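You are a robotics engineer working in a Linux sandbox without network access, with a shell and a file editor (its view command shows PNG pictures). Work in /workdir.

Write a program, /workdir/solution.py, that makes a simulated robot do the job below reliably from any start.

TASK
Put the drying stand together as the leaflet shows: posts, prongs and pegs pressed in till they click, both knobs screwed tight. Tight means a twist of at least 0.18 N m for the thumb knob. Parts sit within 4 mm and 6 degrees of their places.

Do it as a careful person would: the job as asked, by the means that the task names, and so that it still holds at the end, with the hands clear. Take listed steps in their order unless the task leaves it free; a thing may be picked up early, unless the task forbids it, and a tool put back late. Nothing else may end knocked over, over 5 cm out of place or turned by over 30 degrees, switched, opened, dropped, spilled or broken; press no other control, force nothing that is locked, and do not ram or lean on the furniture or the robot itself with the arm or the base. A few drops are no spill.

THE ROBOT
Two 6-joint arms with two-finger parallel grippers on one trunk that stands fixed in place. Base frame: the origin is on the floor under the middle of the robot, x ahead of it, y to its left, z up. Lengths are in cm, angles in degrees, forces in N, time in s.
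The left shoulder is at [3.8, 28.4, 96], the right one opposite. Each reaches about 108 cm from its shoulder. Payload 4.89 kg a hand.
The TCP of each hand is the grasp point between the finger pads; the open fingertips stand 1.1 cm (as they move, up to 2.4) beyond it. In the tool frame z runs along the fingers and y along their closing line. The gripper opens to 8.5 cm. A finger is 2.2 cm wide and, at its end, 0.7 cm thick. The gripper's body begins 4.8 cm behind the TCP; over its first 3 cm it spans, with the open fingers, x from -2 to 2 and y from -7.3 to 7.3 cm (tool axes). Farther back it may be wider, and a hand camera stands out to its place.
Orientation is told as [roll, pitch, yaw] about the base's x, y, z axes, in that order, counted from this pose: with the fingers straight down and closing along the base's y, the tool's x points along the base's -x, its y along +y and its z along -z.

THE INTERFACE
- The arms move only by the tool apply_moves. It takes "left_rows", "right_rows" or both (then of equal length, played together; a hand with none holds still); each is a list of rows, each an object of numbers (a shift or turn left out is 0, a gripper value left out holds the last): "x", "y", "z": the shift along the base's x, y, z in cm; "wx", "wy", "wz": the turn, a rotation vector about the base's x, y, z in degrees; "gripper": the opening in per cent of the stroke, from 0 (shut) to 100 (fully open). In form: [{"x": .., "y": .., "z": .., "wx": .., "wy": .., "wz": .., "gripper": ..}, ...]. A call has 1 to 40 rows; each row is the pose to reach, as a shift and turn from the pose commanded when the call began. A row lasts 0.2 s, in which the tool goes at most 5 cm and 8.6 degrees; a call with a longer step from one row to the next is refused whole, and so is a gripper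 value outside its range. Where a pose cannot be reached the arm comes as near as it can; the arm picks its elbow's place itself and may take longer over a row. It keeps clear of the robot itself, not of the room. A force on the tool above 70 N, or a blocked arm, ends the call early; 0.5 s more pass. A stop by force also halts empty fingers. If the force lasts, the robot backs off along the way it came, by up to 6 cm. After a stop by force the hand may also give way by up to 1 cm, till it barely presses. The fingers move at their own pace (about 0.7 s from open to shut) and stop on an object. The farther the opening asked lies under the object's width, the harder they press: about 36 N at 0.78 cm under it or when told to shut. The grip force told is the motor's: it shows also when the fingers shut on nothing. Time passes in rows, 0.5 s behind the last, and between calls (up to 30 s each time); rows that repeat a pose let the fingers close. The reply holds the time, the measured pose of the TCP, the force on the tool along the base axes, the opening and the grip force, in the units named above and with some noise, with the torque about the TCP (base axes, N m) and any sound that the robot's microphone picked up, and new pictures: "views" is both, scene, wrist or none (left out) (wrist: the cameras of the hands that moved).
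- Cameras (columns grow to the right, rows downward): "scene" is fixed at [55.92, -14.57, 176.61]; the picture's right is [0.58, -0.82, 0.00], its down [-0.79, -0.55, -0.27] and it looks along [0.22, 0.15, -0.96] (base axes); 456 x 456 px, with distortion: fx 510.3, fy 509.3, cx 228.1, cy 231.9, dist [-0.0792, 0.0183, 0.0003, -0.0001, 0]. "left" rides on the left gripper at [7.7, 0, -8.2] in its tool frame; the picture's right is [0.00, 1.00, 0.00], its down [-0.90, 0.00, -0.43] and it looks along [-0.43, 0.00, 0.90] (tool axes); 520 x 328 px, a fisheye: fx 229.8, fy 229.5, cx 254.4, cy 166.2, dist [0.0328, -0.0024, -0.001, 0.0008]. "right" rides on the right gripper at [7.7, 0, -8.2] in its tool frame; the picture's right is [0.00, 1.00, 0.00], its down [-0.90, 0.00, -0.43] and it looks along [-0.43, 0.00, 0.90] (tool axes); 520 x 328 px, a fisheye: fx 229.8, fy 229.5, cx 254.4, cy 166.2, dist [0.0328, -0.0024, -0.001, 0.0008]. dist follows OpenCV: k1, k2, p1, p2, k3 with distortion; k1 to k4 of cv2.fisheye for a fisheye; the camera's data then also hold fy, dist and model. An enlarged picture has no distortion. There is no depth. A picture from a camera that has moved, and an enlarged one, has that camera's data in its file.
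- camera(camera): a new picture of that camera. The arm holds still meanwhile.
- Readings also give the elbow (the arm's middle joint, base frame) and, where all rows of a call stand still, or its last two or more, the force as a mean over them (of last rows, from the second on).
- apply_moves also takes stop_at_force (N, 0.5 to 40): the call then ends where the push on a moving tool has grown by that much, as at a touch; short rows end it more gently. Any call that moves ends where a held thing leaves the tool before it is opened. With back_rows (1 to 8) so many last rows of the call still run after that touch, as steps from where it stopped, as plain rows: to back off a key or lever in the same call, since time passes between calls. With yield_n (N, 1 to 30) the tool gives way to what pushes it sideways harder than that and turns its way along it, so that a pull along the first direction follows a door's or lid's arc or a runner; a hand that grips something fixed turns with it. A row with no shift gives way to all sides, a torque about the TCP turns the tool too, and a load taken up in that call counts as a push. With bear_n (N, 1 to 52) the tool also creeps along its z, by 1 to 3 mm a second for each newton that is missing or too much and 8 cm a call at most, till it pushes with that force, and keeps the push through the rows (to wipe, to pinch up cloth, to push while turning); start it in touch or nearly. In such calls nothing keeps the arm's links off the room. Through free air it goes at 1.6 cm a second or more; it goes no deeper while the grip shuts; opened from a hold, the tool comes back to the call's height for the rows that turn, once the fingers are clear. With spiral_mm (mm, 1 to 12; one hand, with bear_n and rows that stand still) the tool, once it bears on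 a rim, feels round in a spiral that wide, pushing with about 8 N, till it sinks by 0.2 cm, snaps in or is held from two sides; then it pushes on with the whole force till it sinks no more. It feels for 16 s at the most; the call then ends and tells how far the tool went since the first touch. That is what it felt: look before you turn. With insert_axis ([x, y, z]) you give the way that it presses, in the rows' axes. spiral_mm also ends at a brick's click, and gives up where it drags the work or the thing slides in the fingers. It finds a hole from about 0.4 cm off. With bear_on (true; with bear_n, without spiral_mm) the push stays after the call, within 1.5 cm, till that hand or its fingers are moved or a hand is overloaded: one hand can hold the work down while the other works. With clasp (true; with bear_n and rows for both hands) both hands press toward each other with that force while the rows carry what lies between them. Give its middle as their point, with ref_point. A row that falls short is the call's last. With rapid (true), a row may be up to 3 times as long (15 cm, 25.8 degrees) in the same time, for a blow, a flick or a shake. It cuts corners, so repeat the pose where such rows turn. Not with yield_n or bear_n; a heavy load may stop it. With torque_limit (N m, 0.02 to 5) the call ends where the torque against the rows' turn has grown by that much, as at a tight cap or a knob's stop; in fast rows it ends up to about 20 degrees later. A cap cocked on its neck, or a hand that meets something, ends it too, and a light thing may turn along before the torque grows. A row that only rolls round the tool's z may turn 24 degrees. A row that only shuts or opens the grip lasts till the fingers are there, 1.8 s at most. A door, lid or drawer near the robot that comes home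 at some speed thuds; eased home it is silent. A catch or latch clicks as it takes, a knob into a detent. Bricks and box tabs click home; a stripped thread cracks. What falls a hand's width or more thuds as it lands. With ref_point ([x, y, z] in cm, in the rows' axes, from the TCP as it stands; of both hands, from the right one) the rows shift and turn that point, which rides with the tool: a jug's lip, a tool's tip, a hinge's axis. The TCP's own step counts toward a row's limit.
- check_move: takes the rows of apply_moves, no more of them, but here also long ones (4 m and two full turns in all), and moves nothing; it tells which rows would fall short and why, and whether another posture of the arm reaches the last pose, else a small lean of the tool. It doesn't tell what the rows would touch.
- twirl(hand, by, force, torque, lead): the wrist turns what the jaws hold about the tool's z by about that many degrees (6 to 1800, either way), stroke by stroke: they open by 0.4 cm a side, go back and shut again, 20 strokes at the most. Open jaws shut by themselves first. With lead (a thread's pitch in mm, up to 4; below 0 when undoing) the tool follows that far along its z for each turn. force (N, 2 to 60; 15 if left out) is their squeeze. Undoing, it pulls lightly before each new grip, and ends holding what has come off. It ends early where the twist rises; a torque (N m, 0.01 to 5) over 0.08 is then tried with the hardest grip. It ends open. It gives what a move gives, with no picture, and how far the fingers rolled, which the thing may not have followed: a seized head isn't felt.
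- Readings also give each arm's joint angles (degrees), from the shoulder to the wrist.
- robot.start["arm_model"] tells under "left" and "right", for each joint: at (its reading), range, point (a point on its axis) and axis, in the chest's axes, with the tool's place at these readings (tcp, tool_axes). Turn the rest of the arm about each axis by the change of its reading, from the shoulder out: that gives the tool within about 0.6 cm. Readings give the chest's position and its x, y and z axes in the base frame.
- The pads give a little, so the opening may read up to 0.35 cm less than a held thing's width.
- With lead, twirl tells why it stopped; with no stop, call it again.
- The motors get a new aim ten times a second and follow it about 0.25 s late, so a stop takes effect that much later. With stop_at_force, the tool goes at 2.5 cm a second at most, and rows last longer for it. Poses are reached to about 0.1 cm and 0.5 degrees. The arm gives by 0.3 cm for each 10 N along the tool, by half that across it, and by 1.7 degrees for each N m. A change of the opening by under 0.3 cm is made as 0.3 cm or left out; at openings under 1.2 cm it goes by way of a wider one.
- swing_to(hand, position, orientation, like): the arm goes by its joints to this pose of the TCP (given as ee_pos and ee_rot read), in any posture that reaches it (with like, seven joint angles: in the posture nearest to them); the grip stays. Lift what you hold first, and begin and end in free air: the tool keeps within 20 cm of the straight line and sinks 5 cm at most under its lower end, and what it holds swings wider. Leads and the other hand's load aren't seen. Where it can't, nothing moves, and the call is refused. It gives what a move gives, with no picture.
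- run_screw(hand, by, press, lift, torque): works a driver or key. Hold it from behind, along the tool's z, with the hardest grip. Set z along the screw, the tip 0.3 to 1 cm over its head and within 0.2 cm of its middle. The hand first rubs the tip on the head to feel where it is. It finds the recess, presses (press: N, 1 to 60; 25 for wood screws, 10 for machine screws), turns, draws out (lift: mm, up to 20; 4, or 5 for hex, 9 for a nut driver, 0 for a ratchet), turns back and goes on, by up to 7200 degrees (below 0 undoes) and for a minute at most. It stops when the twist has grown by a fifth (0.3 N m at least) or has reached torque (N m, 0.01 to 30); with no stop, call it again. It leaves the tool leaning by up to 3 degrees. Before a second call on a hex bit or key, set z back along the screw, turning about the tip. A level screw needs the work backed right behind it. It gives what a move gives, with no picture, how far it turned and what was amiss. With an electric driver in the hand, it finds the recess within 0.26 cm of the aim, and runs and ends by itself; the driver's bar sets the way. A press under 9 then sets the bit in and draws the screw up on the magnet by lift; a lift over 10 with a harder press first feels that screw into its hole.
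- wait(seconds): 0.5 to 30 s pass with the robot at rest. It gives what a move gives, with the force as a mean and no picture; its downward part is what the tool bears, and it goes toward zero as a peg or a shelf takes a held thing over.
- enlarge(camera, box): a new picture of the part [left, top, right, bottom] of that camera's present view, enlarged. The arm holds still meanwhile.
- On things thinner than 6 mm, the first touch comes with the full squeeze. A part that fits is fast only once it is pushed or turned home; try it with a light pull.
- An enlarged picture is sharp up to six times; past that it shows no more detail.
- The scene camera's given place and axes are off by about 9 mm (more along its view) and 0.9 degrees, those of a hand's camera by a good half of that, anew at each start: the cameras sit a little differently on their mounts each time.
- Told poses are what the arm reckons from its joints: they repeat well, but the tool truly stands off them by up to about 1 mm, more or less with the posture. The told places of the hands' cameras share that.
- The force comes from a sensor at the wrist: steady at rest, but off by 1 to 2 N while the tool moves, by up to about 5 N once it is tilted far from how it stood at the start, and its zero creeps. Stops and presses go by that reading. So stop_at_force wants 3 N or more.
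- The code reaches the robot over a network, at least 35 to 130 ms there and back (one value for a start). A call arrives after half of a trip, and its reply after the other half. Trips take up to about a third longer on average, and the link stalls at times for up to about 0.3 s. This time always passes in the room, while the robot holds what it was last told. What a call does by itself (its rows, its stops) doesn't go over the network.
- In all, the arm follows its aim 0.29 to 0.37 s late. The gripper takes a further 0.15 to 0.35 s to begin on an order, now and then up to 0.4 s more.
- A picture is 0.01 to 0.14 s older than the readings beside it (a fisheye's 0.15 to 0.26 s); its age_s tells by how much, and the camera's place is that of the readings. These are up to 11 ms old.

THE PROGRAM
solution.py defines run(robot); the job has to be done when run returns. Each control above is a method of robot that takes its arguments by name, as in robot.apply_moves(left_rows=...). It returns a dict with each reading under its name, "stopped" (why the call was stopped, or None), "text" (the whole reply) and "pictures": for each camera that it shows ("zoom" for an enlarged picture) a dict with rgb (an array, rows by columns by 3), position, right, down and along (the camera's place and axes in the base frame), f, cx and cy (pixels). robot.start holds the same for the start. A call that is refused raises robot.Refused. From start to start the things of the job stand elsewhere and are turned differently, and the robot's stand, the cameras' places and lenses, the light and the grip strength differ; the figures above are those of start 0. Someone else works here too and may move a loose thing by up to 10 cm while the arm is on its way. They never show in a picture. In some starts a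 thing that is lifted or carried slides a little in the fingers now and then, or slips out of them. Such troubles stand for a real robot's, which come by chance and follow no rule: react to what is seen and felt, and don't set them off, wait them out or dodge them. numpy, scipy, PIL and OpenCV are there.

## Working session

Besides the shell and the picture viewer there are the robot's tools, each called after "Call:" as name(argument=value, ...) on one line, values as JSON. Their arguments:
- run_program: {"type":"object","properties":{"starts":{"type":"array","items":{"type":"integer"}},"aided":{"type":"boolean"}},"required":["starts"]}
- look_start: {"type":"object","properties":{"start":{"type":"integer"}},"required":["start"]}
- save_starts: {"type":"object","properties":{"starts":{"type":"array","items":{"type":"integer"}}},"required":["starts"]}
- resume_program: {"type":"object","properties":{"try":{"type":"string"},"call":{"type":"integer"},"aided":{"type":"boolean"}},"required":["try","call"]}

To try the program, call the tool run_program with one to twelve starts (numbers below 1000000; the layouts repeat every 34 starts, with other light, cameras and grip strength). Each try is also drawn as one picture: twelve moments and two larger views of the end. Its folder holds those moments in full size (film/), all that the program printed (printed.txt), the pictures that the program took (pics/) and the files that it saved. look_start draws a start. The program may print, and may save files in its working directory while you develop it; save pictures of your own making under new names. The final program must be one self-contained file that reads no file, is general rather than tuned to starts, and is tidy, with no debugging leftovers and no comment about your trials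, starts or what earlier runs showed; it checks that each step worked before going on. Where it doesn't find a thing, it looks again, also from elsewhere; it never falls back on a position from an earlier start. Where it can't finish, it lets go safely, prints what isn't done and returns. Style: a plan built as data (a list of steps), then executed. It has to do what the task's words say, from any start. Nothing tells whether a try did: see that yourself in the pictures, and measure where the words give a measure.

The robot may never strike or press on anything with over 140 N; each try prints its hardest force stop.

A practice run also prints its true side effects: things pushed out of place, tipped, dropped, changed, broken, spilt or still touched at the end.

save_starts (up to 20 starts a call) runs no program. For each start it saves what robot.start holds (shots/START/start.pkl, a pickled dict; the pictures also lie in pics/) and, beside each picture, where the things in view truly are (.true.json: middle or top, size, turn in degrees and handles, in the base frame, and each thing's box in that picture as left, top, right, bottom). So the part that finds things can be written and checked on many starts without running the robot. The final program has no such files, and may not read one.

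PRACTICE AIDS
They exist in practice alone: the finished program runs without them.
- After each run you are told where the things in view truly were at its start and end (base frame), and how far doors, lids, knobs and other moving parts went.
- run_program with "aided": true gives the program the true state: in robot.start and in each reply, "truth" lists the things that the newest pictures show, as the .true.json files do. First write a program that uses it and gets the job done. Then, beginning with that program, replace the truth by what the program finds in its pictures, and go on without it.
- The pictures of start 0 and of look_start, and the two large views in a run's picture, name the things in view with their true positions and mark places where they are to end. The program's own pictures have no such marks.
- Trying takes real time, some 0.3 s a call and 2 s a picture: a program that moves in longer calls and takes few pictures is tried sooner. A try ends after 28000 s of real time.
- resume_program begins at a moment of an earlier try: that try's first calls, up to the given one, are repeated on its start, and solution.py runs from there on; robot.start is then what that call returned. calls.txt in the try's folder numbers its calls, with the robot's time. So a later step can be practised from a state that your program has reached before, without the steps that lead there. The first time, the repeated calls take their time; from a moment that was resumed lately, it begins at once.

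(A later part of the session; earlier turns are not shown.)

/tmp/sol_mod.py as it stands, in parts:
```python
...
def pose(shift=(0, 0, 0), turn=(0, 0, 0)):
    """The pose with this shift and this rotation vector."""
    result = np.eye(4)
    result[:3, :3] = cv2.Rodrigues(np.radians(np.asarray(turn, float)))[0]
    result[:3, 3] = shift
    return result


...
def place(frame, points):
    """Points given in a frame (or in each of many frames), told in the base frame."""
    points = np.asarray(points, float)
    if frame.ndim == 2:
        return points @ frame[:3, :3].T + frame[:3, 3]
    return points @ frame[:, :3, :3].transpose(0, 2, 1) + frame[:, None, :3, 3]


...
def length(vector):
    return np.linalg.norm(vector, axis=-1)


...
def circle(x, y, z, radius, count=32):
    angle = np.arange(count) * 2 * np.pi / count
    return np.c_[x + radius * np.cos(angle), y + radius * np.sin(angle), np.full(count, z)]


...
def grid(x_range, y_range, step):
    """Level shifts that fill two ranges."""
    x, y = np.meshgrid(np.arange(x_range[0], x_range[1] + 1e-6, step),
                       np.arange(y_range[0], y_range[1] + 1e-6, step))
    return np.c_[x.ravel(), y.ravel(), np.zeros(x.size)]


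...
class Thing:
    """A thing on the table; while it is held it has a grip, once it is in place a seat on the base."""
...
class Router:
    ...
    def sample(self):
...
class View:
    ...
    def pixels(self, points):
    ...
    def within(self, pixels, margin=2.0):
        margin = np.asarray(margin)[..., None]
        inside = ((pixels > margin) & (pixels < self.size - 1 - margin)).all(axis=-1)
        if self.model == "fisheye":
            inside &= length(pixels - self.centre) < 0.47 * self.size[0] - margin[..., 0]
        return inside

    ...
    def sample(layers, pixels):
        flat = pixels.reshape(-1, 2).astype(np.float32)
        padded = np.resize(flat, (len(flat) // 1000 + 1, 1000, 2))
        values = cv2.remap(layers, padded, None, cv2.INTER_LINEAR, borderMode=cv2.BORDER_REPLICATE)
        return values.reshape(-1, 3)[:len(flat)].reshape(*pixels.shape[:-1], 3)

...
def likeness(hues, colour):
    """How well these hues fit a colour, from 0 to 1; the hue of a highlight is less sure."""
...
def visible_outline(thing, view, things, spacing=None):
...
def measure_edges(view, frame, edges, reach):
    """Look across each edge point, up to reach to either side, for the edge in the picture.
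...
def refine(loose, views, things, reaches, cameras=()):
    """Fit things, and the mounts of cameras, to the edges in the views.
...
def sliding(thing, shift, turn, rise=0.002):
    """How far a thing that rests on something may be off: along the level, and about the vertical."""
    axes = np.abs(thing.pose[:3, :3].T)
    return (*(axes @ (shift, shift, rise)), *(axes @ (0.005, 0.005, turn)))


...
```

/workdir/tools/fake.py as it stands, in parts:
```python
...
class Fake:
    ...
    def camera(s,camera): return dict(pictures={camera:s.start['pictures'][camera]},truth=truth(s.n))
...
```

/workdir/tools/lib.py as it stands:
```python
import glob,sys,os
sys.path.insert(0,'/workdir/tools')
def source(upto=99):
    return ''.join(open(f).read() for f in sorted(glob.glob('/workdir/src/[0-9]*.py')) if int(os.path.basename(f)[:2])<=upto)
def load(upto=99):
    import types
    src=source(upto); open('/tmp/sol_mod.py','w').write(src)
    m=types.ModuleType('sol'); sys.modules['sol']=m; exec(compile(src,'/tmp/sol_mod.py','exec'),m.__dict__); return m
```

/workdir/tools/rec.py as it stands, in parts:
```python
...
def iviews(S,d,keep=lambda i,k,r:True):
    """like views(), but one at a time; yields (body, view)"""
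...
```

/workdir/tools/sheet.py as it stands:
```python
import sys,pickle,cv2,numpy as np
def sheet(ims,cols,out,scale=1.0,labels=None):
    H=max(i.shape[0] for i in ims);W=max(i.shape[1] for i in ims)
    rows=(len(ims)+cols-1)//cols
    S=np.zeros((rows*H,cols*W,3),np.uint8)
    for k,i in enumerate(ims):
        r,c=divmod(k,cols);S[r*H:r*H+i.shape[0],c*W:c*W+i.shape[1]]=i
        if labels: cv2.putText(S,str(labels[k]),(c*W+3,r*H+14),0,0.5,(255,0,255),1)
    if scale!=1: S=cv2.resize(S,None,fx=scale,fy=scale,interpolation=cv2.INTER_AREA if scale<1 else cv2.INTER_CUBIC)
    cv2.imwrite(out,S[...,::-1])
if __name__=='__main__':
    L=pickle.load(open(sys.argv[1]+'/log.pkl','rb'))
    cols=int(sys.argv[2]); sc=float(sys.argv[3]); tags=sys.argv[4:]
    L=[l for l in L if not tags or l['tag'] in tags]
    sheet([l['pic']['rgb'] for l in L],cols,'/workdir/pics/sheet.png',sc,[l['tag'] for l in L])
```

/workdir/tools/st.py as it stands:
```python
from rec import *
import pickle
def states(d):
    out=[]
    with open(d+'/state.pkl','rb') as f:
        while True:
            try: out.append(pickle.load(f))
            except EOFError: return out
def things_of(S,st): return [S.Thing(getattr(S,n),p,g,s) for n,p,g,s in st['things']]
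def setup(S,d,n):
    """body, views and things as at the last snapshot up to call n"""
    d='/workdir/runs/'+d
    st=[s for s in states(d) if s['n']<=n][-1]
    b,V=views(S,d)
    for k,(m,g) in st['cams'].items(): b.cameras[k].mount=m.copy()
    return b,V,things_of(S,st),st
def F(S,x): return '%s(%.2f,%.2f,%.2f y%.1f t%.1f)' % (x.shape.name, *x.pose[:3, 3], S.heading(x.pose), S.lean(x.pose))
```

```bash
cd /workdir; sed -n 1,52p runs/025_start159/log.txt | cut -c1-200;  ls runs/025_start159/ runs/025_start159/pics | head -40; cat tools/t58.py
```

```text
2 t4 == post 1
5 t9  review []
24 t55  review []
41 t94 found base(80.90,23.50,74.00 y-85.1 t0.0) T[81.0, 23.4, 76.1] z74.0 y-85 t0 q 0.58 1
41 t94   scene [0.23 -0.13 0.40 0.22 0.60 0.54] [0.74]
45 t114   board 0.98 [0.53 0.63 0.49 0.71 0.07 0.08 0.82 0.81 0.08 0.32 0.00 0.02 0.00 0.00 0.00 0.00]
45 t114 found board(82.57,-11.32,74.00 y-90.3 t0.0) T[82.5, -11.5, 75.3] z74.0 y-90 t0 q 0.98 5
45 t114   scene [-0.36 -0.39 0.68 0.06 0.83 0.18] [0.00 0.00 0.72 0.66 0.85 0.77 0.92 0.89]
51 t136  measure rail(69.96,-9.48,75.00 y103.5 t0.0) -> [0.52 rail(70.01,-9.69,74.34 y103.3 t6.0)]
54 t147  review [base board post post peg peg leaflet]
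60 t161  measure rail(69.96,-9.48,75.00 y103.5 t0.0) -> [0.53 rail(70.04,-9.68,74.28 y103.4 t7.3)]
60 t161 found rail(70.04,-9.68,74.28 y103.4 t7.3) T[70.0, -9.9, 75.0] z74.0 y103 t6 q 0.53 1
66 t175  measure holder(81.39,-1.24,74.83 y0.1 t0.1) -> [0.61 holder(81.29,-1.41,74.80 y-2.4 t0.0)]
66 t175 found holder(81.29,-1.41,74.80 y-2.4 t0.0) T[81.3, -1.5, 79.2] z74.8 y180 t0 q 0.61 1
72 t187  measure knob(100.34,-34.60,76.27 y78.0 t90.0) -> [0.28 knob(103.27,-31.96,75.46 y74.8 t90.0)]
78 t200  measure knob(71.36,-27.17,74.74 y-0.0 t0.0) -> [0.26 knob(71.50,-28.78,75.46 y-168.7 t90.0)]
84 t212  measure knob(80.12,-13.54,74.85 y0.0 t0.0) -> [0.33 knob(79.99,-12.92,74.80 y4.5 t0.0)]
90 t235  measure knob(71.32,-25.68,76.18 y0.2 t90.0) -> [0.39 knob(71.29,-27.66,74.00 y13.7 t0.0)]
96 t247  measure knob(80.53,-12.31,76.26 y-36.2 t90.0) -> [0.45 knob(79.89,-12.98,74.80 y10.2 t0.0)]
99 t254  review [base board post post peg peg leaflet rail holder]
107 t290  measure knob(92.17,-0.42,76.26 y-114.5 t90.0) -> [0.22 knob(91.39,-0.27,75.46 y157.7 t90.0)]
107 t290 found knob(79.89,-12.98,74.80 y10.2 t0.0) T[79.9, -13.1, 75.8] z74.8 y-15 t0 q 0.45 1
113 t305  measure knob(71.36,-27.14,74.79 y-0.0 t0.0) -> [0.28 knob(71.50,-28.83,75.46 y-169.0 t90.0)]
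119 t327  measure knob(71.45,-27.70,76.25 y-170.4 t90.0) -> [0.28 knob(70.46,-26.75,75.46 y39.1 t90.0)]
125 t339  measure knob(89.36,-18.22,77.44 y-0.0 t0.0) -> [0.29 knob(87.24,-14.83,78.06 y37.9 t90.0)]
128 t347  review [base board post post peg peg leaflet rail holder knob]
134 t370  measure knob(89.48,-18.34,77.46 y-0.0 t0.0) -> [0.21 knob(87.76,-19.79,78.06 y-170.9 t90.0)]
134 t370  measure knob(87.41,-16.43,78.99 y111.6 t90.0) -> [0.28 knob(88.40,-14.88,78.06 y161.6 t90.0)]
140 t385  measure knob(90.30,-19.71,76.28 y123.0 t90.0) -> [0.12 knob(88.26,-18.08,78.06 y76.1 t90.0)]
148 t410  measure knob(92.16,-0.42,76.26 y-114.4 t90.0) -> [0.46 knob(89.63,-0.62,76.40 y169.7 t156.3)]
157 t438  measure knob(78.72,15.37,78.89 y-158.9 t90.0) -> [0.32 knob(77.36,13.78,78.96 y28.5 t90.0)]
165 t460  measure knob(93.27,-20.51,76.17 y-69.1 t90.0) -> [0.47 knob(92.67,-21.03,75.46 y-60.8 t90.0)]
165 t460 found knob(92.67,-21.03,75.46 y-60.8 t90.0) T[79.9, -13.1, 75.8] z74.8 y-15 t0 q 0.47 1
171 t483  measure prong(87.12,-12.86,77.51 y0.0 t0.1) -> [0.65 prong(87.58,-13.98,76.60 y2.0 t0.0)]
171 t483 found prong(87.58,-13.98,76.60 y2.0 t0.0) T[87.7, -14.0, 82.6] z75.1 y180 t0 q 0.65 1
177 t504  measure prong(87.13,-8.00,77.48 y0.0 t0.1) -> [0.63 prong(87.59,-8.99,76.60 y4.2 t0.0)]
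177 t504 found prong(87.59,-8.99,76.60 y4.2 t0.0) T[87.7, -9.0, 82.6] z75.1 y180 t0 q 0.63 1
177 t504  plan post [left 0.97 tilt 31.00 [-0.29 0.00 15.68]] 0.1s
177 t504  plan post [right 1.32 tilt 31.00 [-0.29 0.00 15.68]] 0.2s
183 t514   reach left post(87.60,1.10,74.80 y-90.3 t0.0) T[87.7, 1.0, 84.3] z74.8 y-90 t0 q [0.89 0.95] sweep 0.00
184 t515   grip 24.30 1.81
186 t518   load a [0.96 0.96 0.77] dfoot [-0.11 -0.03 -0.02] rot [-0.50 0.37 -0.03] post(87.63,1.00,78.02 y-90.5 t0.7) T[87.6, 1.0, 87.5] z78.0 y-90 t0 gap 1.81
189 t523   load a [0.90 0.87 0.87] dfoot [-0.17 -0.18 -0.04] rot [-0.60 0.81 -0.03] post(86.69,12.20,79.87 y4.9 t1.2) T[86.7, 12.0, 89.3] z79.8 y5 t0 gap 1.81
192 t527   lined q [0.92 0.91] base(80.89,23.49,74.00 y-85.2 t0.0) sweep 0.00 turn [0.00 0.01 -0.04]
195 t537   down 4.00 -> 0.22 lat [0.06 -0.00] F [0.39 0.06 0.97]
196 t538    more 7 z 90.65 F [-0.36 0.12 6.33]
197 t539    more 3.50 z 90.65 F [-0.42 0.21 8.50]
198 t541    more 3.50 z 90.64 F [-0.64 0.41 11.61]
199 t542    more 3.50 z 90.63 F [-0.56 0.80 14.57]
200 t543 !! snap None
200 t543    more 3.50 z 90.54 F [-1.88 0.95 16.01]
204 t550   sits post(86.54,11.89,74.84 y-85.2 t0.3) 0.98 T[86.6, 11.8, 84.3] z74.8 y5 t0 base(80.89,23.44,74.00 y-85.0 t0.0) T[81.0, 23.4, 76.1] z74.0 y-85 t0
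runs/025_start159/:
calls.txt
film
film.png
log.txt
pics
printed.txt
rec.pkl
solution.py
state.pkl

runs/025_start159/pics:
000_left.json
000_left.png
000_right.json
000_right.png
000_scene.json
000_scene.png
006_scene.json
006_scene.png
009_left.json
009_left.png
011_left.json
011_left.png
014_left.json
014_left.png
016_left.json
016_left.png
021_right.json
021_right.png
023_right.json
023_right.png
026_right.json
026_right.png
028_right.json
028_right.png
031_scene.json
031_scene.png
034_left.json
034_left.png
# t58.py RUN:call ... raw pictures (streamed), with the state before the call overlaid
from st import *
S=load(); ims=[]; lab=[]
for a in sys.argv[1:]:
    run,n=a.split(':'); n=int(n); d=sorted(glob.glob('/workdir/runs/*_start'+run))[-1]; ST=states(d)
    for b,v in iviews(S,d,lambda i,k,r:i>=n):
        if v.index>=n: break
    st=[s for s in ST if s['n']<=n][-1]
    if not st['things']: st=[s for s in ST if s['things']][0]
    T=things_of(S,st)
    for k,(m,g) in st['cams'].items(): b.cameras[k].mount=m.copy()
    for h,i in st['held'].items():
        if T[i].grip is not None: T[i].pose=v.tools[h]@S.inverse(T[i].grip)
    ims.append(overlay(S,v,T,None,1.0)); lab.append('%s %d %s'%(run,v.index,np.round(v.camera.grey,2)))
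sheet(ims,3 if len(ims)>4 else 2,'/workdir/pics/sheet.png',1,lab)
```

```bash
cd /workdir/tools; cat st.py; cat t55.py; python t58.py 159:74 159:76 159:78 159:80 159:82 159:84 2>&1 | tail -3
```

```text
from rec import *
import pickle
def states(d):
    out=[]
    with open(d+'/state.pkl','rb') as f:
        while True:
            try: out.append(pickle.load(f))
            except EOFError: return out
def things_of(S,st): return [S.Thing(getattr(S,n),p,g,s) for n,p,g,s in st['things']]
def setup(S,d,n):
    """body, views and things as at the last snapshot up to call n"""
    d='/workdir/runs/'+d
    st=[s for s in states(d) if s['n']<=n][-1]
    b,V=views(S,d)
    for k,(m,g) in st['cams'].items(): b.cameras[k].mount=m.copy()
    return b,V,things_of(S,st),st
def F(S,x): return '%s(%.2f,%.2f,%.2f y%.1f t%.1f)' % (x.shape.name, *x.pose[:3, 3], S.heading(x.pose), S.lean(x.pose))
import re,glob,collections,numpy as np
Tr=collections.defaultdict(list); Fa=collections.defaultdict(list)
for f in glob.glob('/workdir/runs/024_start*/log.txt'):
    L=open(f).read().split('\n'); found={}
    for l in L:
        m=re.match(r'(\d+) t\d+ found (\w+)\(([-\d.]+),([-\d.]+).*? T\[([-\d.]+), ([-\d.]+)',l)
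        if m: found[m[1]]=np.hypot(float(m[3])-float(m[5]),float(m[4])-float(m[6]))<1.6
    best={}
    for l in L:
        m=re.match(r'(\d+) t\d+  measure (\w+)\(.*-> \[([\d.]+)',l)
        if m: best[m[1],m[2]]=max(best.get((m[1],m[2]),0),float(m[3]))
    for (n,k),s in best.items(): (Tr if found.get(n) else Fa)[k].append(s)
for k in set(Tr)|set(Fa): print(k,'true',sorted(Tr[k]),'\n   false',sorted(Fa[k])[-12:])
```

View /workdir/pics/sheet.png

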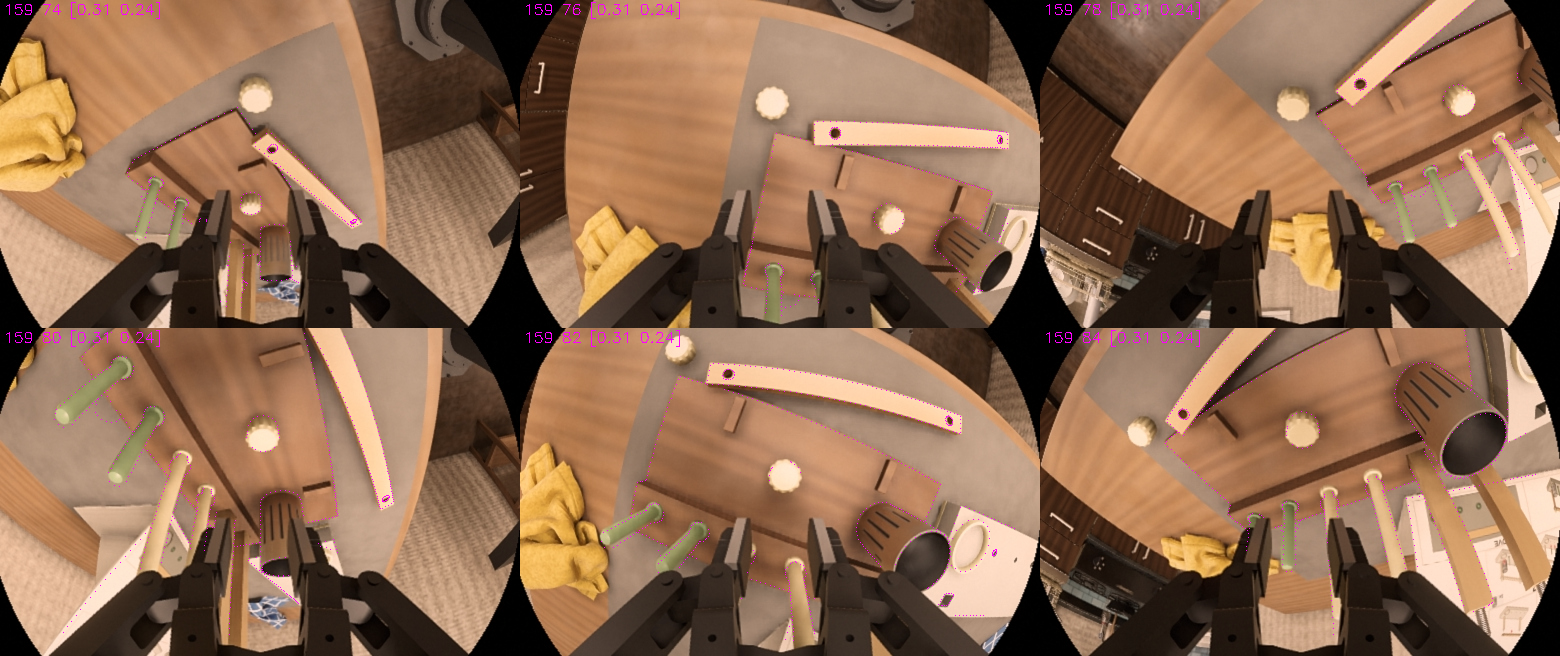

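```bash
cd /workdir/tools; cat rec.py; cat > t60.py <<'E'
from st import *
S=load(); d='/workdir/runs/025_start159'; ST=states(d); st=ST[0] if ST[0]['things'] else ST[1]
T=things_of(S,st)
for b,v in iviews(S,d,lambda i,k,r:74<=i<=84):
    if v.index>84: break
    for k,(m,g) in st['cams'].items(): b.cameras[k].mount=m.copy()
    k=S.Thing(S.KNOB,S.pose((71.29,-27.66,74)) if v.index<80 else S.pose((79.9,-13.0,74.8)))
    others=[t for t in T if t.shape is not S.KNOB]
    e=S.visible_outline(k,v,others)
    seen,n,fit=S.measure_edges(v,k.pose,e,0.2)
    px=v.pixels(S.place(k.pose,e.points))
    inner=v.sample(v.hues,px-2*n); outer=v.sample(v.hues,px+2*n)
    print(v.index,len(e),'fit',np.round(fit.mean(),2),'miss',np.round(np.median(np.abs(((seen-px)*n).sum(1))),2), 'share', round(S.refine({k:S.sliding(k,1,10)},[v],others,S.FINE)[k],2))
    for j in range(0,len(e),max(1,len(e)//6)): print('   ',np.round(inner[j],2),np.round(outer[j],2),np.round(S.likeness(inner[j],'cream'),2),np.round(S.likeness(outer[j],'cream'),2),round(float(fit[j]),2))
E
python t60.py
```

```text
from lib import *
import pickle,cv2,numpy as np
from sheet import sheet
def records(d):
    out=[]
    with open(d+'/rec.pkl','rb') as f:
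        while True:
            try: n,k,r=pickle.load(f)
            except EOFError: return out
            for p in r['pictures'].values(): p['rgb']=cv2.imdecode(p['rgb'],1)
            out.append((n,k,r))
def views(S,d):
    """all pictures of a run as Views (index, cam, view, reply)"""
    R=records(d); rb=type('R',(),{'start':R[0][2]}); b=S.Body(rb); V=[]
    for i,(n,k,r) in enumerate(R[1:],1):
        if 'left_ee_pos' in r: b.readings=r
        for c,p in r['pictures'].items():
            cam=k.get('camera',c); v=S.View(p,b.cameras[cam],b.screens()); v.rgb=p['rgb']; v.cam=cam; v.index=i; v.truth=r.get('truth'); v.tools={h:b.tool(h) for h in S.HANDS}; v.gaps={h:b.gap(h) for h in S.HANDS}; V.append(v)
    return b,V
def overlay(S,v,things,only=None,scale=1,col=(255,0,255),crop=None):
    im=cv2.resize(v.rgb,None,fx=scale,fy=scale,interpolation=cv2.INTER_CUBIC); U=[]
    for t in only or things:
        far=S.length(t.middle-v.eye)
        e=S.visible_outline(t,v,things,max(5*far/v.focal[0]/scale,t.shape.girth/200))
        if len(e):
            u=(v.pixels(S.place(t.pose,e.points))+.5)*scale-.5; U.append(u)
            for x,y in u: cv2.circle(im,(int(round(x)),int(round(y))),0,col,-1)
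    if crop and U:
        c=np.vstack(U); c=((c.min(0)+c.max(0))/2).astype(int); x=max(0,min(c[0]-crop//2,im.shape[1]-crop)); y=max(0,min(c[1]-crop//2,im.shape[0]-crop)); im=im[y:y+crop,x:x+crop]
    return im
def iviews(S,d,keep=lambda i,k,r:True):
    """like views(), but one at a time; yields (body, view)"""
    b=None
    with open(d+'/rec.pkl','rb') as f:
        i=-1
        while True:
            try: n,k,r=pickle.load(f); i+=1
            except Exception: return
            if b is None: b=S.Body(type('R',(),{'start':r})); continue
            if 'left_ee_pos' in r: b.readings=r
            for c,p in r['pictures'].items():
                cam=k.get('camera',c)
                if b.cameras[cam].grey is not None and not keep(i,k,r): continue
                p['rgb']=cv2.imdecode(p['rgb'],1); v=S.View(p,b.cameras[cam],b.screens()); v.rgb=p['rgb']; v.cam=cam; v.index=i; v.truth=r.get('truth'); v.tools={h:b.tool(h) for h in S.HANDS}; v.gaps={h:b.gap(h) for h in S.HANDS}
                yield b,v
5 14 fit 0.69 miss 0.09 share 0.74
    [ 0.05  0.21 -0.3 ] [ 0.01  0.02 -0.93] 0.82 0.0 0.0
    [0.03 0.22 0.37] [ 0.03  0.07 -0.87] 0.99 0.03 0.99
    [0.02 0.22 0.37] [ 0.07  0.05 -0.67] 1.0 0.0 1.0
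    [0.03 0.18 0.37] [ 0.09  0.1  -0.61] 0.93 0.01 0.98
    [0.03 0.19 0.27] [ 0.01  0.01 -0.76] 0.9 0.0 0.92
    [ 0.05  0.19 -0.29] [ 0.02  0.   -0.75] 0.65 0.0 0.0
    [ 0.05  0.25 -0.57] [-0.01  0.02 -0.81] 0.98 0.0 0.94Traceback (most recent call last):
  File "/workdir/tools/t60.py", line 10, in <module>
    seen,n,fit=S.measure_edges(v,k.pose,e,0.2)
               ~~~~~~~~~~~~~~~^^^^^^^^^^^^^^^^
  File "/tmp/sol_mod.py", line 1019, in measure_edges
    count = int(2 * radius.max()) + depth + 1
                    ~~~~~~~~~~^^
    return umr_maximum(a, axis, None, out, keepdims, initial, where)
ValueError: zero-size array to reduction operation maximum which has no identity
```

```bash
cd /workdir/tools; sed -i 's/    if v.index>84: break/    if v.index>84: break\n    if v.index<74: continue/' t60.py; python t60.py
```

```text
74 21 fit 0.47 miss 1.3 share 0.36
    [0.25 0.09 0.56] [-0.    0.04 -0.34] 0.06 0.01 0.15
    [0.29 0.1  0.59] [-0.01  0.04 -0.32] 0.07 0.01 0.15
    [0.21 0.15 0.46] [ 0.02  0.13 -0.35] 0.05 0.5 0.24
    [ 0.05  0.24 -0.54] [-0.01  0.06 -1.  ] 0.94 0.03 0.93
    [ 0.02  0.17 -0.57] [-0.04  0.   -0.75] 0.95 0.0 0.99
    [ 0.01  0.15 -0.36] [-0.02 -0.02 -0.46] 0.78 0.0 0.97
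    [0.07 0.14 0.1 ] [-0.   -0.01 -0.39] 0.18 0.0 0.17
76 12 fit 0.16 miss 0.37 share 0.08
    [0.17 0.19 0.42] [ 0.    0.08 -0.58] 0.11 0.06 0.22
    [0.2  0.16 0.46] [-0.01  0.04 -0.5 ] 0.07 0.0 0.15
    [0.13 0.15 0.32] [ 0.    0.01 -0.42] 0.05 0.0 0.12
    [0.2  0.11 0.51] [ 0.    0.03 -0.26] 0.06 0.0 0.14
    [0.22 0.16 0.55] [ 0.    0.09 -0.49] 0.12 0.12 0.18
    [0.23 0.19 0.5 ] [-0.01  0.08 -0.48] 0.09 0.06 0.15
78 19 fit 0.48 miss 0.68 share 0.37
    [ 0.09  0.27 -0.11] [-0.    0.04 -0.84] 0.63 0.01 0.67
    [0.17 0.19 0.37] [-0.01 -0.   -0.34] 0.06 0.0 0.18
    [0.27 0.21 0.49] [ 0.01  0.02 -0.32] 0.08 0.0 0.18
    [0.28 0.22 0.5 ] [ 0.01  0.08 -0.46] 0.1 0.07 0.17
    [ 0.06  0.25 -0.22] [-0.02  0.07 -0.66] 0.91 0.03 0.88
    [ 0.02  0.24 -0.67] [-0.04  0.02 -0.56] 0.93 0.0 0.95
    [ 0.05  0.25 -0.65] [-0.01  0.01 -0.84] 0.95 0.0 0.95
80 20 fit 0.47 miss 0.5 share 0.46
    [0.13 0.15 0.74] [ 0.24  0.21 -0.25] 0.55 0.0 0.59
    [0.14 0.15 0.74] [ 0.25  0.21 -0.19] 0.47 0.0 0.52
    [0.23 0.23 0.41] [ 0.19  0.23 -0.54] 0.07 0.0 0.15
    [ 0.14  0.35 -0.77] [ 0.19  0.21 -0.76] 0.52 0.0 0.3
    [ 0.11  0.29 -0.75] [ 0.17  0.18 -0.72] 0.54 0.0 0.7
    [ 0.12  0.24 -0.47] [ 0.17  0.14 -0.56] 0.17 0.0 0.66
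    [0.27 0.23 0.49] [ 0.19  0.15 -0.44] 0.1 0.0 0.18
82 13 fit 0.27 miss 0.99 share 0.27
    [0.21 0.21 0.48] [ 0.17  0.21 -0.64] 0.11 0.0 0.17
    [0.23 0.19 0.57] [ 0.14  0.16 -0.48] 0.16 0.01 0.4
    [0.25 0.18 0.62] [ 0.16  0.17 -0.16] 0.18 0.0 0.35
    [0.24 0.18 0.6 ] [ 0.16  0.17 -0.18] 0.16 0.0 0.36
    [0.26 0.14 0.62] [ 0.15  0.13 -0.25] 0.13 0.0 0.18
    [0.24 0.15 0.65] [ 0.15  0.12 -0.15] 0.18 0.0 0.25
    [0.22 0.15 0.67] [ 0.18  0.13 -0.21] 0.23 0.0 0.26
84 20 fit 0.42 miss 1.12 share 0.4
    [ 0.11  0.3  -0.41] [ 0.22  0.24 -1.05] 0.56 0.0 0.48
    [0.13 0.26 0.03] [ 0.24  0.28 -0.9 ] 0.15 0.0 0.23
    [0.15 0.21 0.02] [ 0.24  0.22 -0.76] 0.02 0.0 0.14
    [0.21 0.23 0.43] [ 0.21  0.24 -0.83] 0.1 0.0 0.13
    [0.12 0.24 0.01] [ 0.14  0.24 -0.6 ] 0.19 0.05 0.52
    [ 0.08  0.31 -0.61] [ 0.17  0.24 -0.93] 0.95 0.01 0.97
    [ 0.09  0.3  -0.61] [ 0.21  0.24 -0.95] 0.88 0.0 0.86
```

```bash
cd /workdir/tools; cat > t61.py <<'E'
# collect raw colours of known things per camera
from st import *
from multiprocessing import Pool
def one(d):
    S=load(); ST=states(d); st=[s for s in ST if s['things']]
    if not st: return []
    st=st[0]; T=things_of(S,st); out=[]; 
    T=[t for t in T if t.grip is None]
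    for b,v in iviews(S,d,lambda i,k,r:i<st['n']-6):
        if v.index>=st['n']-6: break
        for k,(m,g) in st['cams'].items(): b.cameras[k].mount=m.copy()
        if not v.model: continue
        rgb=cv2.GaussianBlur(v.rgb.astype(np.float32),(0,0),0.6)
        g=S.grid((66,96),(-25,45),1.0)+74*S.UP
        px=v.pixels(g); ok=v.within(px); h=v.sample(v.hues,px[ok]); m=S.length(h[:,:2])<0.03
        if m.sum()>20: out.append((d[-3:],v.cam,'mat',v.sample(rgb,px[ok][m])[::8],v.camera.grey))
        for t in T:
            if t.shape is S.LEAFLET or t.shape is S.HOLDER: continue
            e=S.visible_outline(t,v,T)
            if len(e)<8: continue
            seen,n,fit=S.measure_edges(v,t.pose,e,0.2); px=v.pixels(S.place(t.pose,e.points))
            ok=(S.length(seen-px)<1.5)&(S.length(seen-px)>0)&np.isin(e.colours,['cream','white','wood','board','green'])
            for c in set(e.colours[ok]):
                k=ok&(e.colours==c)
                out.append((d[-3:],v.cam,t.shape.name+':'+c,v.sample(rgb,seen[k]-2*n[k]),v.camera.grey))
    return out
if __name__=='__main__':
    D=sorted(glob.glob('/workdir/runs/02[45]_start*'))
    with Pool(4) as p: R=sum(p.map(one,D,1),[])
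    pickle.dump(R,open('/workdir/pics/cols.pkl','wb')); print(len(R))
E
nproc; free -g | head -2; time python t61.py
```

```text
2
               total        used        free      shared  buff/cache   available
Mem:               3           0           3           0           0           3
6165
real	0m13.427s
user	0m24.126s
sys	0m0.502s
```

```bash
cd /workdir/tools; cat > t62.py <<'E'
import pickle,numpy as np,collections,cv2
R=pickle.load(open('/workdir/pics/cols.pkl','rb'))
D=collections.defaultdict(lambda:collections.defaultdict(list))
for run,cam,k,rgb,g in R: D[run,cam][k].append(rgb)
for c in D:
    for k in D[c]: D[c][k]=np.vstack(D[c][k])
def hue(rgb,W):
    l=np.log(-np.log(1-np.minimum(rgb/W,.975))+.015); return np.c_[l[:,0]-l[:,1],l[:,1]-l[:,2],l[:,1]]
if __name__=='__main__':
  for c in sorted(D):
    if 'mat' not in D[c]: continue
    m=np.median(D[c]['mat'],0); s=''
    for k in ('base:white','knob:cream','rail:wood'):
        if k in D[c]:
            x=D[c][k]; top=x[x[:,1]>=np.percentile(x[:,1],70)]; s+=' %s %s'%(k[:4],np.round(np.median(top,0)).astype(int))
    print(c[0],c[1][0],np.round(m).astype(int),s)
E
python t62.py
```

```text
103 l [151 145 138]  base [225 222 213] knob [253 252 230] rail [247 225 184]
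103 r [164 153 145]  base [250 242 234] knob [254 253 236] rail [254 235 197]
103 s [111 101  93]  base [177 167 157] knob [226 210 180] rail [204 174 137]
112 l [180 173 166]  base [249 246 243]
112 r [177 167 157]  base [249 242 234]
112 s [148 140 132]  base [218 212 203]
113 l [167 164 156]  base [242 242 237]
113 r [152 149 143]  base [236 240 238]
113 s [133 127 117]  base [213 208 196]
115 l [151 139 126]  base [232 222 205] knob [239 227 197] rail [225 196 153]
115 r [156 147 133]  base [236 230 218] knob [240 231 200] rail [237 216 178]
115 s [121 113 103]  base [194 187 176] knob [233 219 188] rail [214 187 149]
116 l [153 146 128]  base [218 212 193] knob [251 248 219] rail [246 220 169]
116 r [161 154 137]  base [245 242 228] knob [253 252 229] rail [253 235 188]
116 s [118 110  93]  base [192 185 165] knob [234 222 175] rail [214 183 128]
120 l [172 170 160]  base [253 254 251] knob [254 254 248] rail [254 253 214]
120 r [149 144 136]  base [219 216 209] knob [232 229 211] rail [229 211 179]
120 s [115 113 104]  base [187 187 175] knob [236 231 203] rail [208 186 147]
122 l [157 149 142]  base [225 219 213] knob [253 246 222] rail [239 213 173]
122 r [146 153 151]  base [226 243 243] knob [243 252 239] rail [237 232 197]
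122 s [121 114 106]  base [189 184 174] knob [225 214 177] rail [210 184 141]
123 l [166 149 136]  base [236 218 202] knob [254 251 229] rail [253 229 189]
123 r [174 168 157]  base [246 244 234] knob [247 245 227] rail [253 242 210]
123 s [139 135 127]  base [209 207 197] knob [251 250 228] rail [235 216 179]
125 l [142 134 122]  base [213 208 195] knob [227 221 194] rail [230 208 171]
125 r [186 170 154]  base [254 254 244] knob [254 254 244] rail [254 254 223]
125 s [135 121 109]  base [213 200 184] knob [252 234 195] rail [239 204 162]
139 l [139 127 107]  base [217 206 179] knob [225 215 179] rail [227 193 140]
139 r [192 164 142]  base [254 239 218] knob [253 239 207] rail [254 225 175]
139 s [106  97  84]  base [169 161 144] knob [212 201 169] rail [191 163 123]
141 l [155 146 137]  base [227 220 211] knob [253 252 225] rail [246 218 175]
141 r [155 146 135]  base [231 226 216] knob [242 236 211] rail [239 215 177]
141 s [125 114 102]  base [205 194 179] knob [245 228 190] rail [224 190 144]
144 l [161 154 139]  base [250 244 229] knob [254 254 245] rail [254 252 200]
144 r [189 175 160]  base [254 253 241] knob [254 252 232] rail [254 246 207]
144 s [134 125 115]  base [206 197 186] knob [245 230 194] rail [226 196 152]
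145 l [175 169 164]  base [249 246 242] knob [254 253 246] rail [254 254 240]
145 r [180 179 173]  base [254 254 254] knob [254 254 248] rail [254 254 245]
145 s [142 136 131]  base [224 219 214] knob [252 243 216] rail [241 215 185]
146 l [154 161 153]  base [237 251 246] knob [252 254 250] rail [252 253 227]
146 r [162 158 149]  base [230 229 223] knob [234 231 213] rail [237 225 197]
146 s [131 125 114]  base [197 191 180] knob [233 223 193] rail [216 191 150]
147 l [168 160 148]  base [242 238 228] knob [253 247 228] rail [242 219 181]
147 r [164 157 148]  base [238 235 229] knob [240 235 217] rail [240 223 193]
147 s [136 128 118]  base [212 205 192] knob [248 238 207] rail [229 200 160]
148 l [179 166 145]  base [236 227 212] knob [252 245 225] rail [252 244 214]
148 r [165 157 141]  base [238 236 228] knob [235 233 222] rail [240 231 209]
148 s [149 134 118]  base [221 208 189] knob [248 233 203] rail [235 206 167]
152 l [169 159 143]  base [241 234 221] knob [253 253 237] rail [254 242 202]
152 r [174 164 156]  base [252 250 251] knob [253 252 248] rail [253 240 218]
152 s [131 122 109]  base [204 196 181] knob [231 221 191] rail [218 192 148]
153 l [154 146 133]  base [237 230 215] knob [253 249 212] rail [242 212 162]
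153 r [162 152 140]  base [243 235 223] knob [249 238 211] rail [254 237 200]
153 s [114 111 103]  base [187 188 179] knob [214 209 176] rail [195 173 135]
155 l [143 144 141]  base [228 233 228] knob [249 251 230] rail [237 222 186]
155 r [150 148 145]  base [232 232 229] knob [246 243 225] rail [245 225 190]
155 s [101  99  96]  base [171 169 166] knob [205 199 173] rail [189 167 135]
158 l [127 125 123]  base [203 203 201] knob [233 228 205] rail [216 195 164]
158 r [142 138 132]  base [227 225 216] knob [247 239 207] rail [246 222 185]
158 s [92 88 83]  base [158 154 147] knob [196 186 155] rail [183 158 124]
159 l [152 144 130]  base [224 218 204] knob [235 229 203] rail [241 221 183]
159 r [173 142 120]  base [254 223 198] knob [254 229 197] rail [254 222 180]
159 s [120 112 100]  base [189 182 168] knob [217 205 171] rail [206 180 141]
```

```bash
cd /workdir/tools; cat > t63.py <<'E'
from t62 import *
import matplotlib
E
cat > t63.py <<'E'
from t62 import *
# scatter of hues under variants
def H(rgb,mat,var):
    a,W=var
    g=(mat/mat[1])**a
    h=hue(rgb/g,W); h[:,:2]-=hue((mat/g)[None],W)[0,:2]; return h
cols={'base:white':(255,255,255),'knob:cream':(0,255,255),'prong:cream':(0,160,255),'rail:wood':(0,0,255),'post:wood':(255,0,255),'board:board':(255,120,0),'peg:green':(0,255,0)}
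ims=[]
for var in ((0,264),(0.5,280),(1,300),(1,264),(1,340),(1,1000)):
    im=np.zeros((400,400,3),np.uint8); stats=collections.defaultdict(list)
    for c in sorted(D):
        if 'mat' not in D[c]: continue
        m=np.median(D[c]['mat'],0)
        for k,col in cols.items():
            if k in D[c] and len(D[c][k])>30:
                x=D[c][k]; x=x[x.max(1)<250]
                for lo,hi in ((10,50),(60,100)):
                    if len(x)<20: continue
                    y=x[(x[:,1]>=np.percentile(x[:,1],lo))&(x[:,1]<=np.percentile(x[:,1],hi))]
                    h=np.median(H(y,m,var),0); stats[k].append(h[:2])
                    cv2.circle(im,(int(200+500*h[0]),int(330-600*h[1])),2,col,-1)
    cv2.putText(im,str(var),(5,15),0,.5,(255,255,255)); ims.append(im)
cv2.imwrite('/workdir/pics/sheet.png',np.vstack([np.hstack(ims[:3]),np.hstack(ims[3:])]))
E
python t63.py
```

```text
(no output)
```

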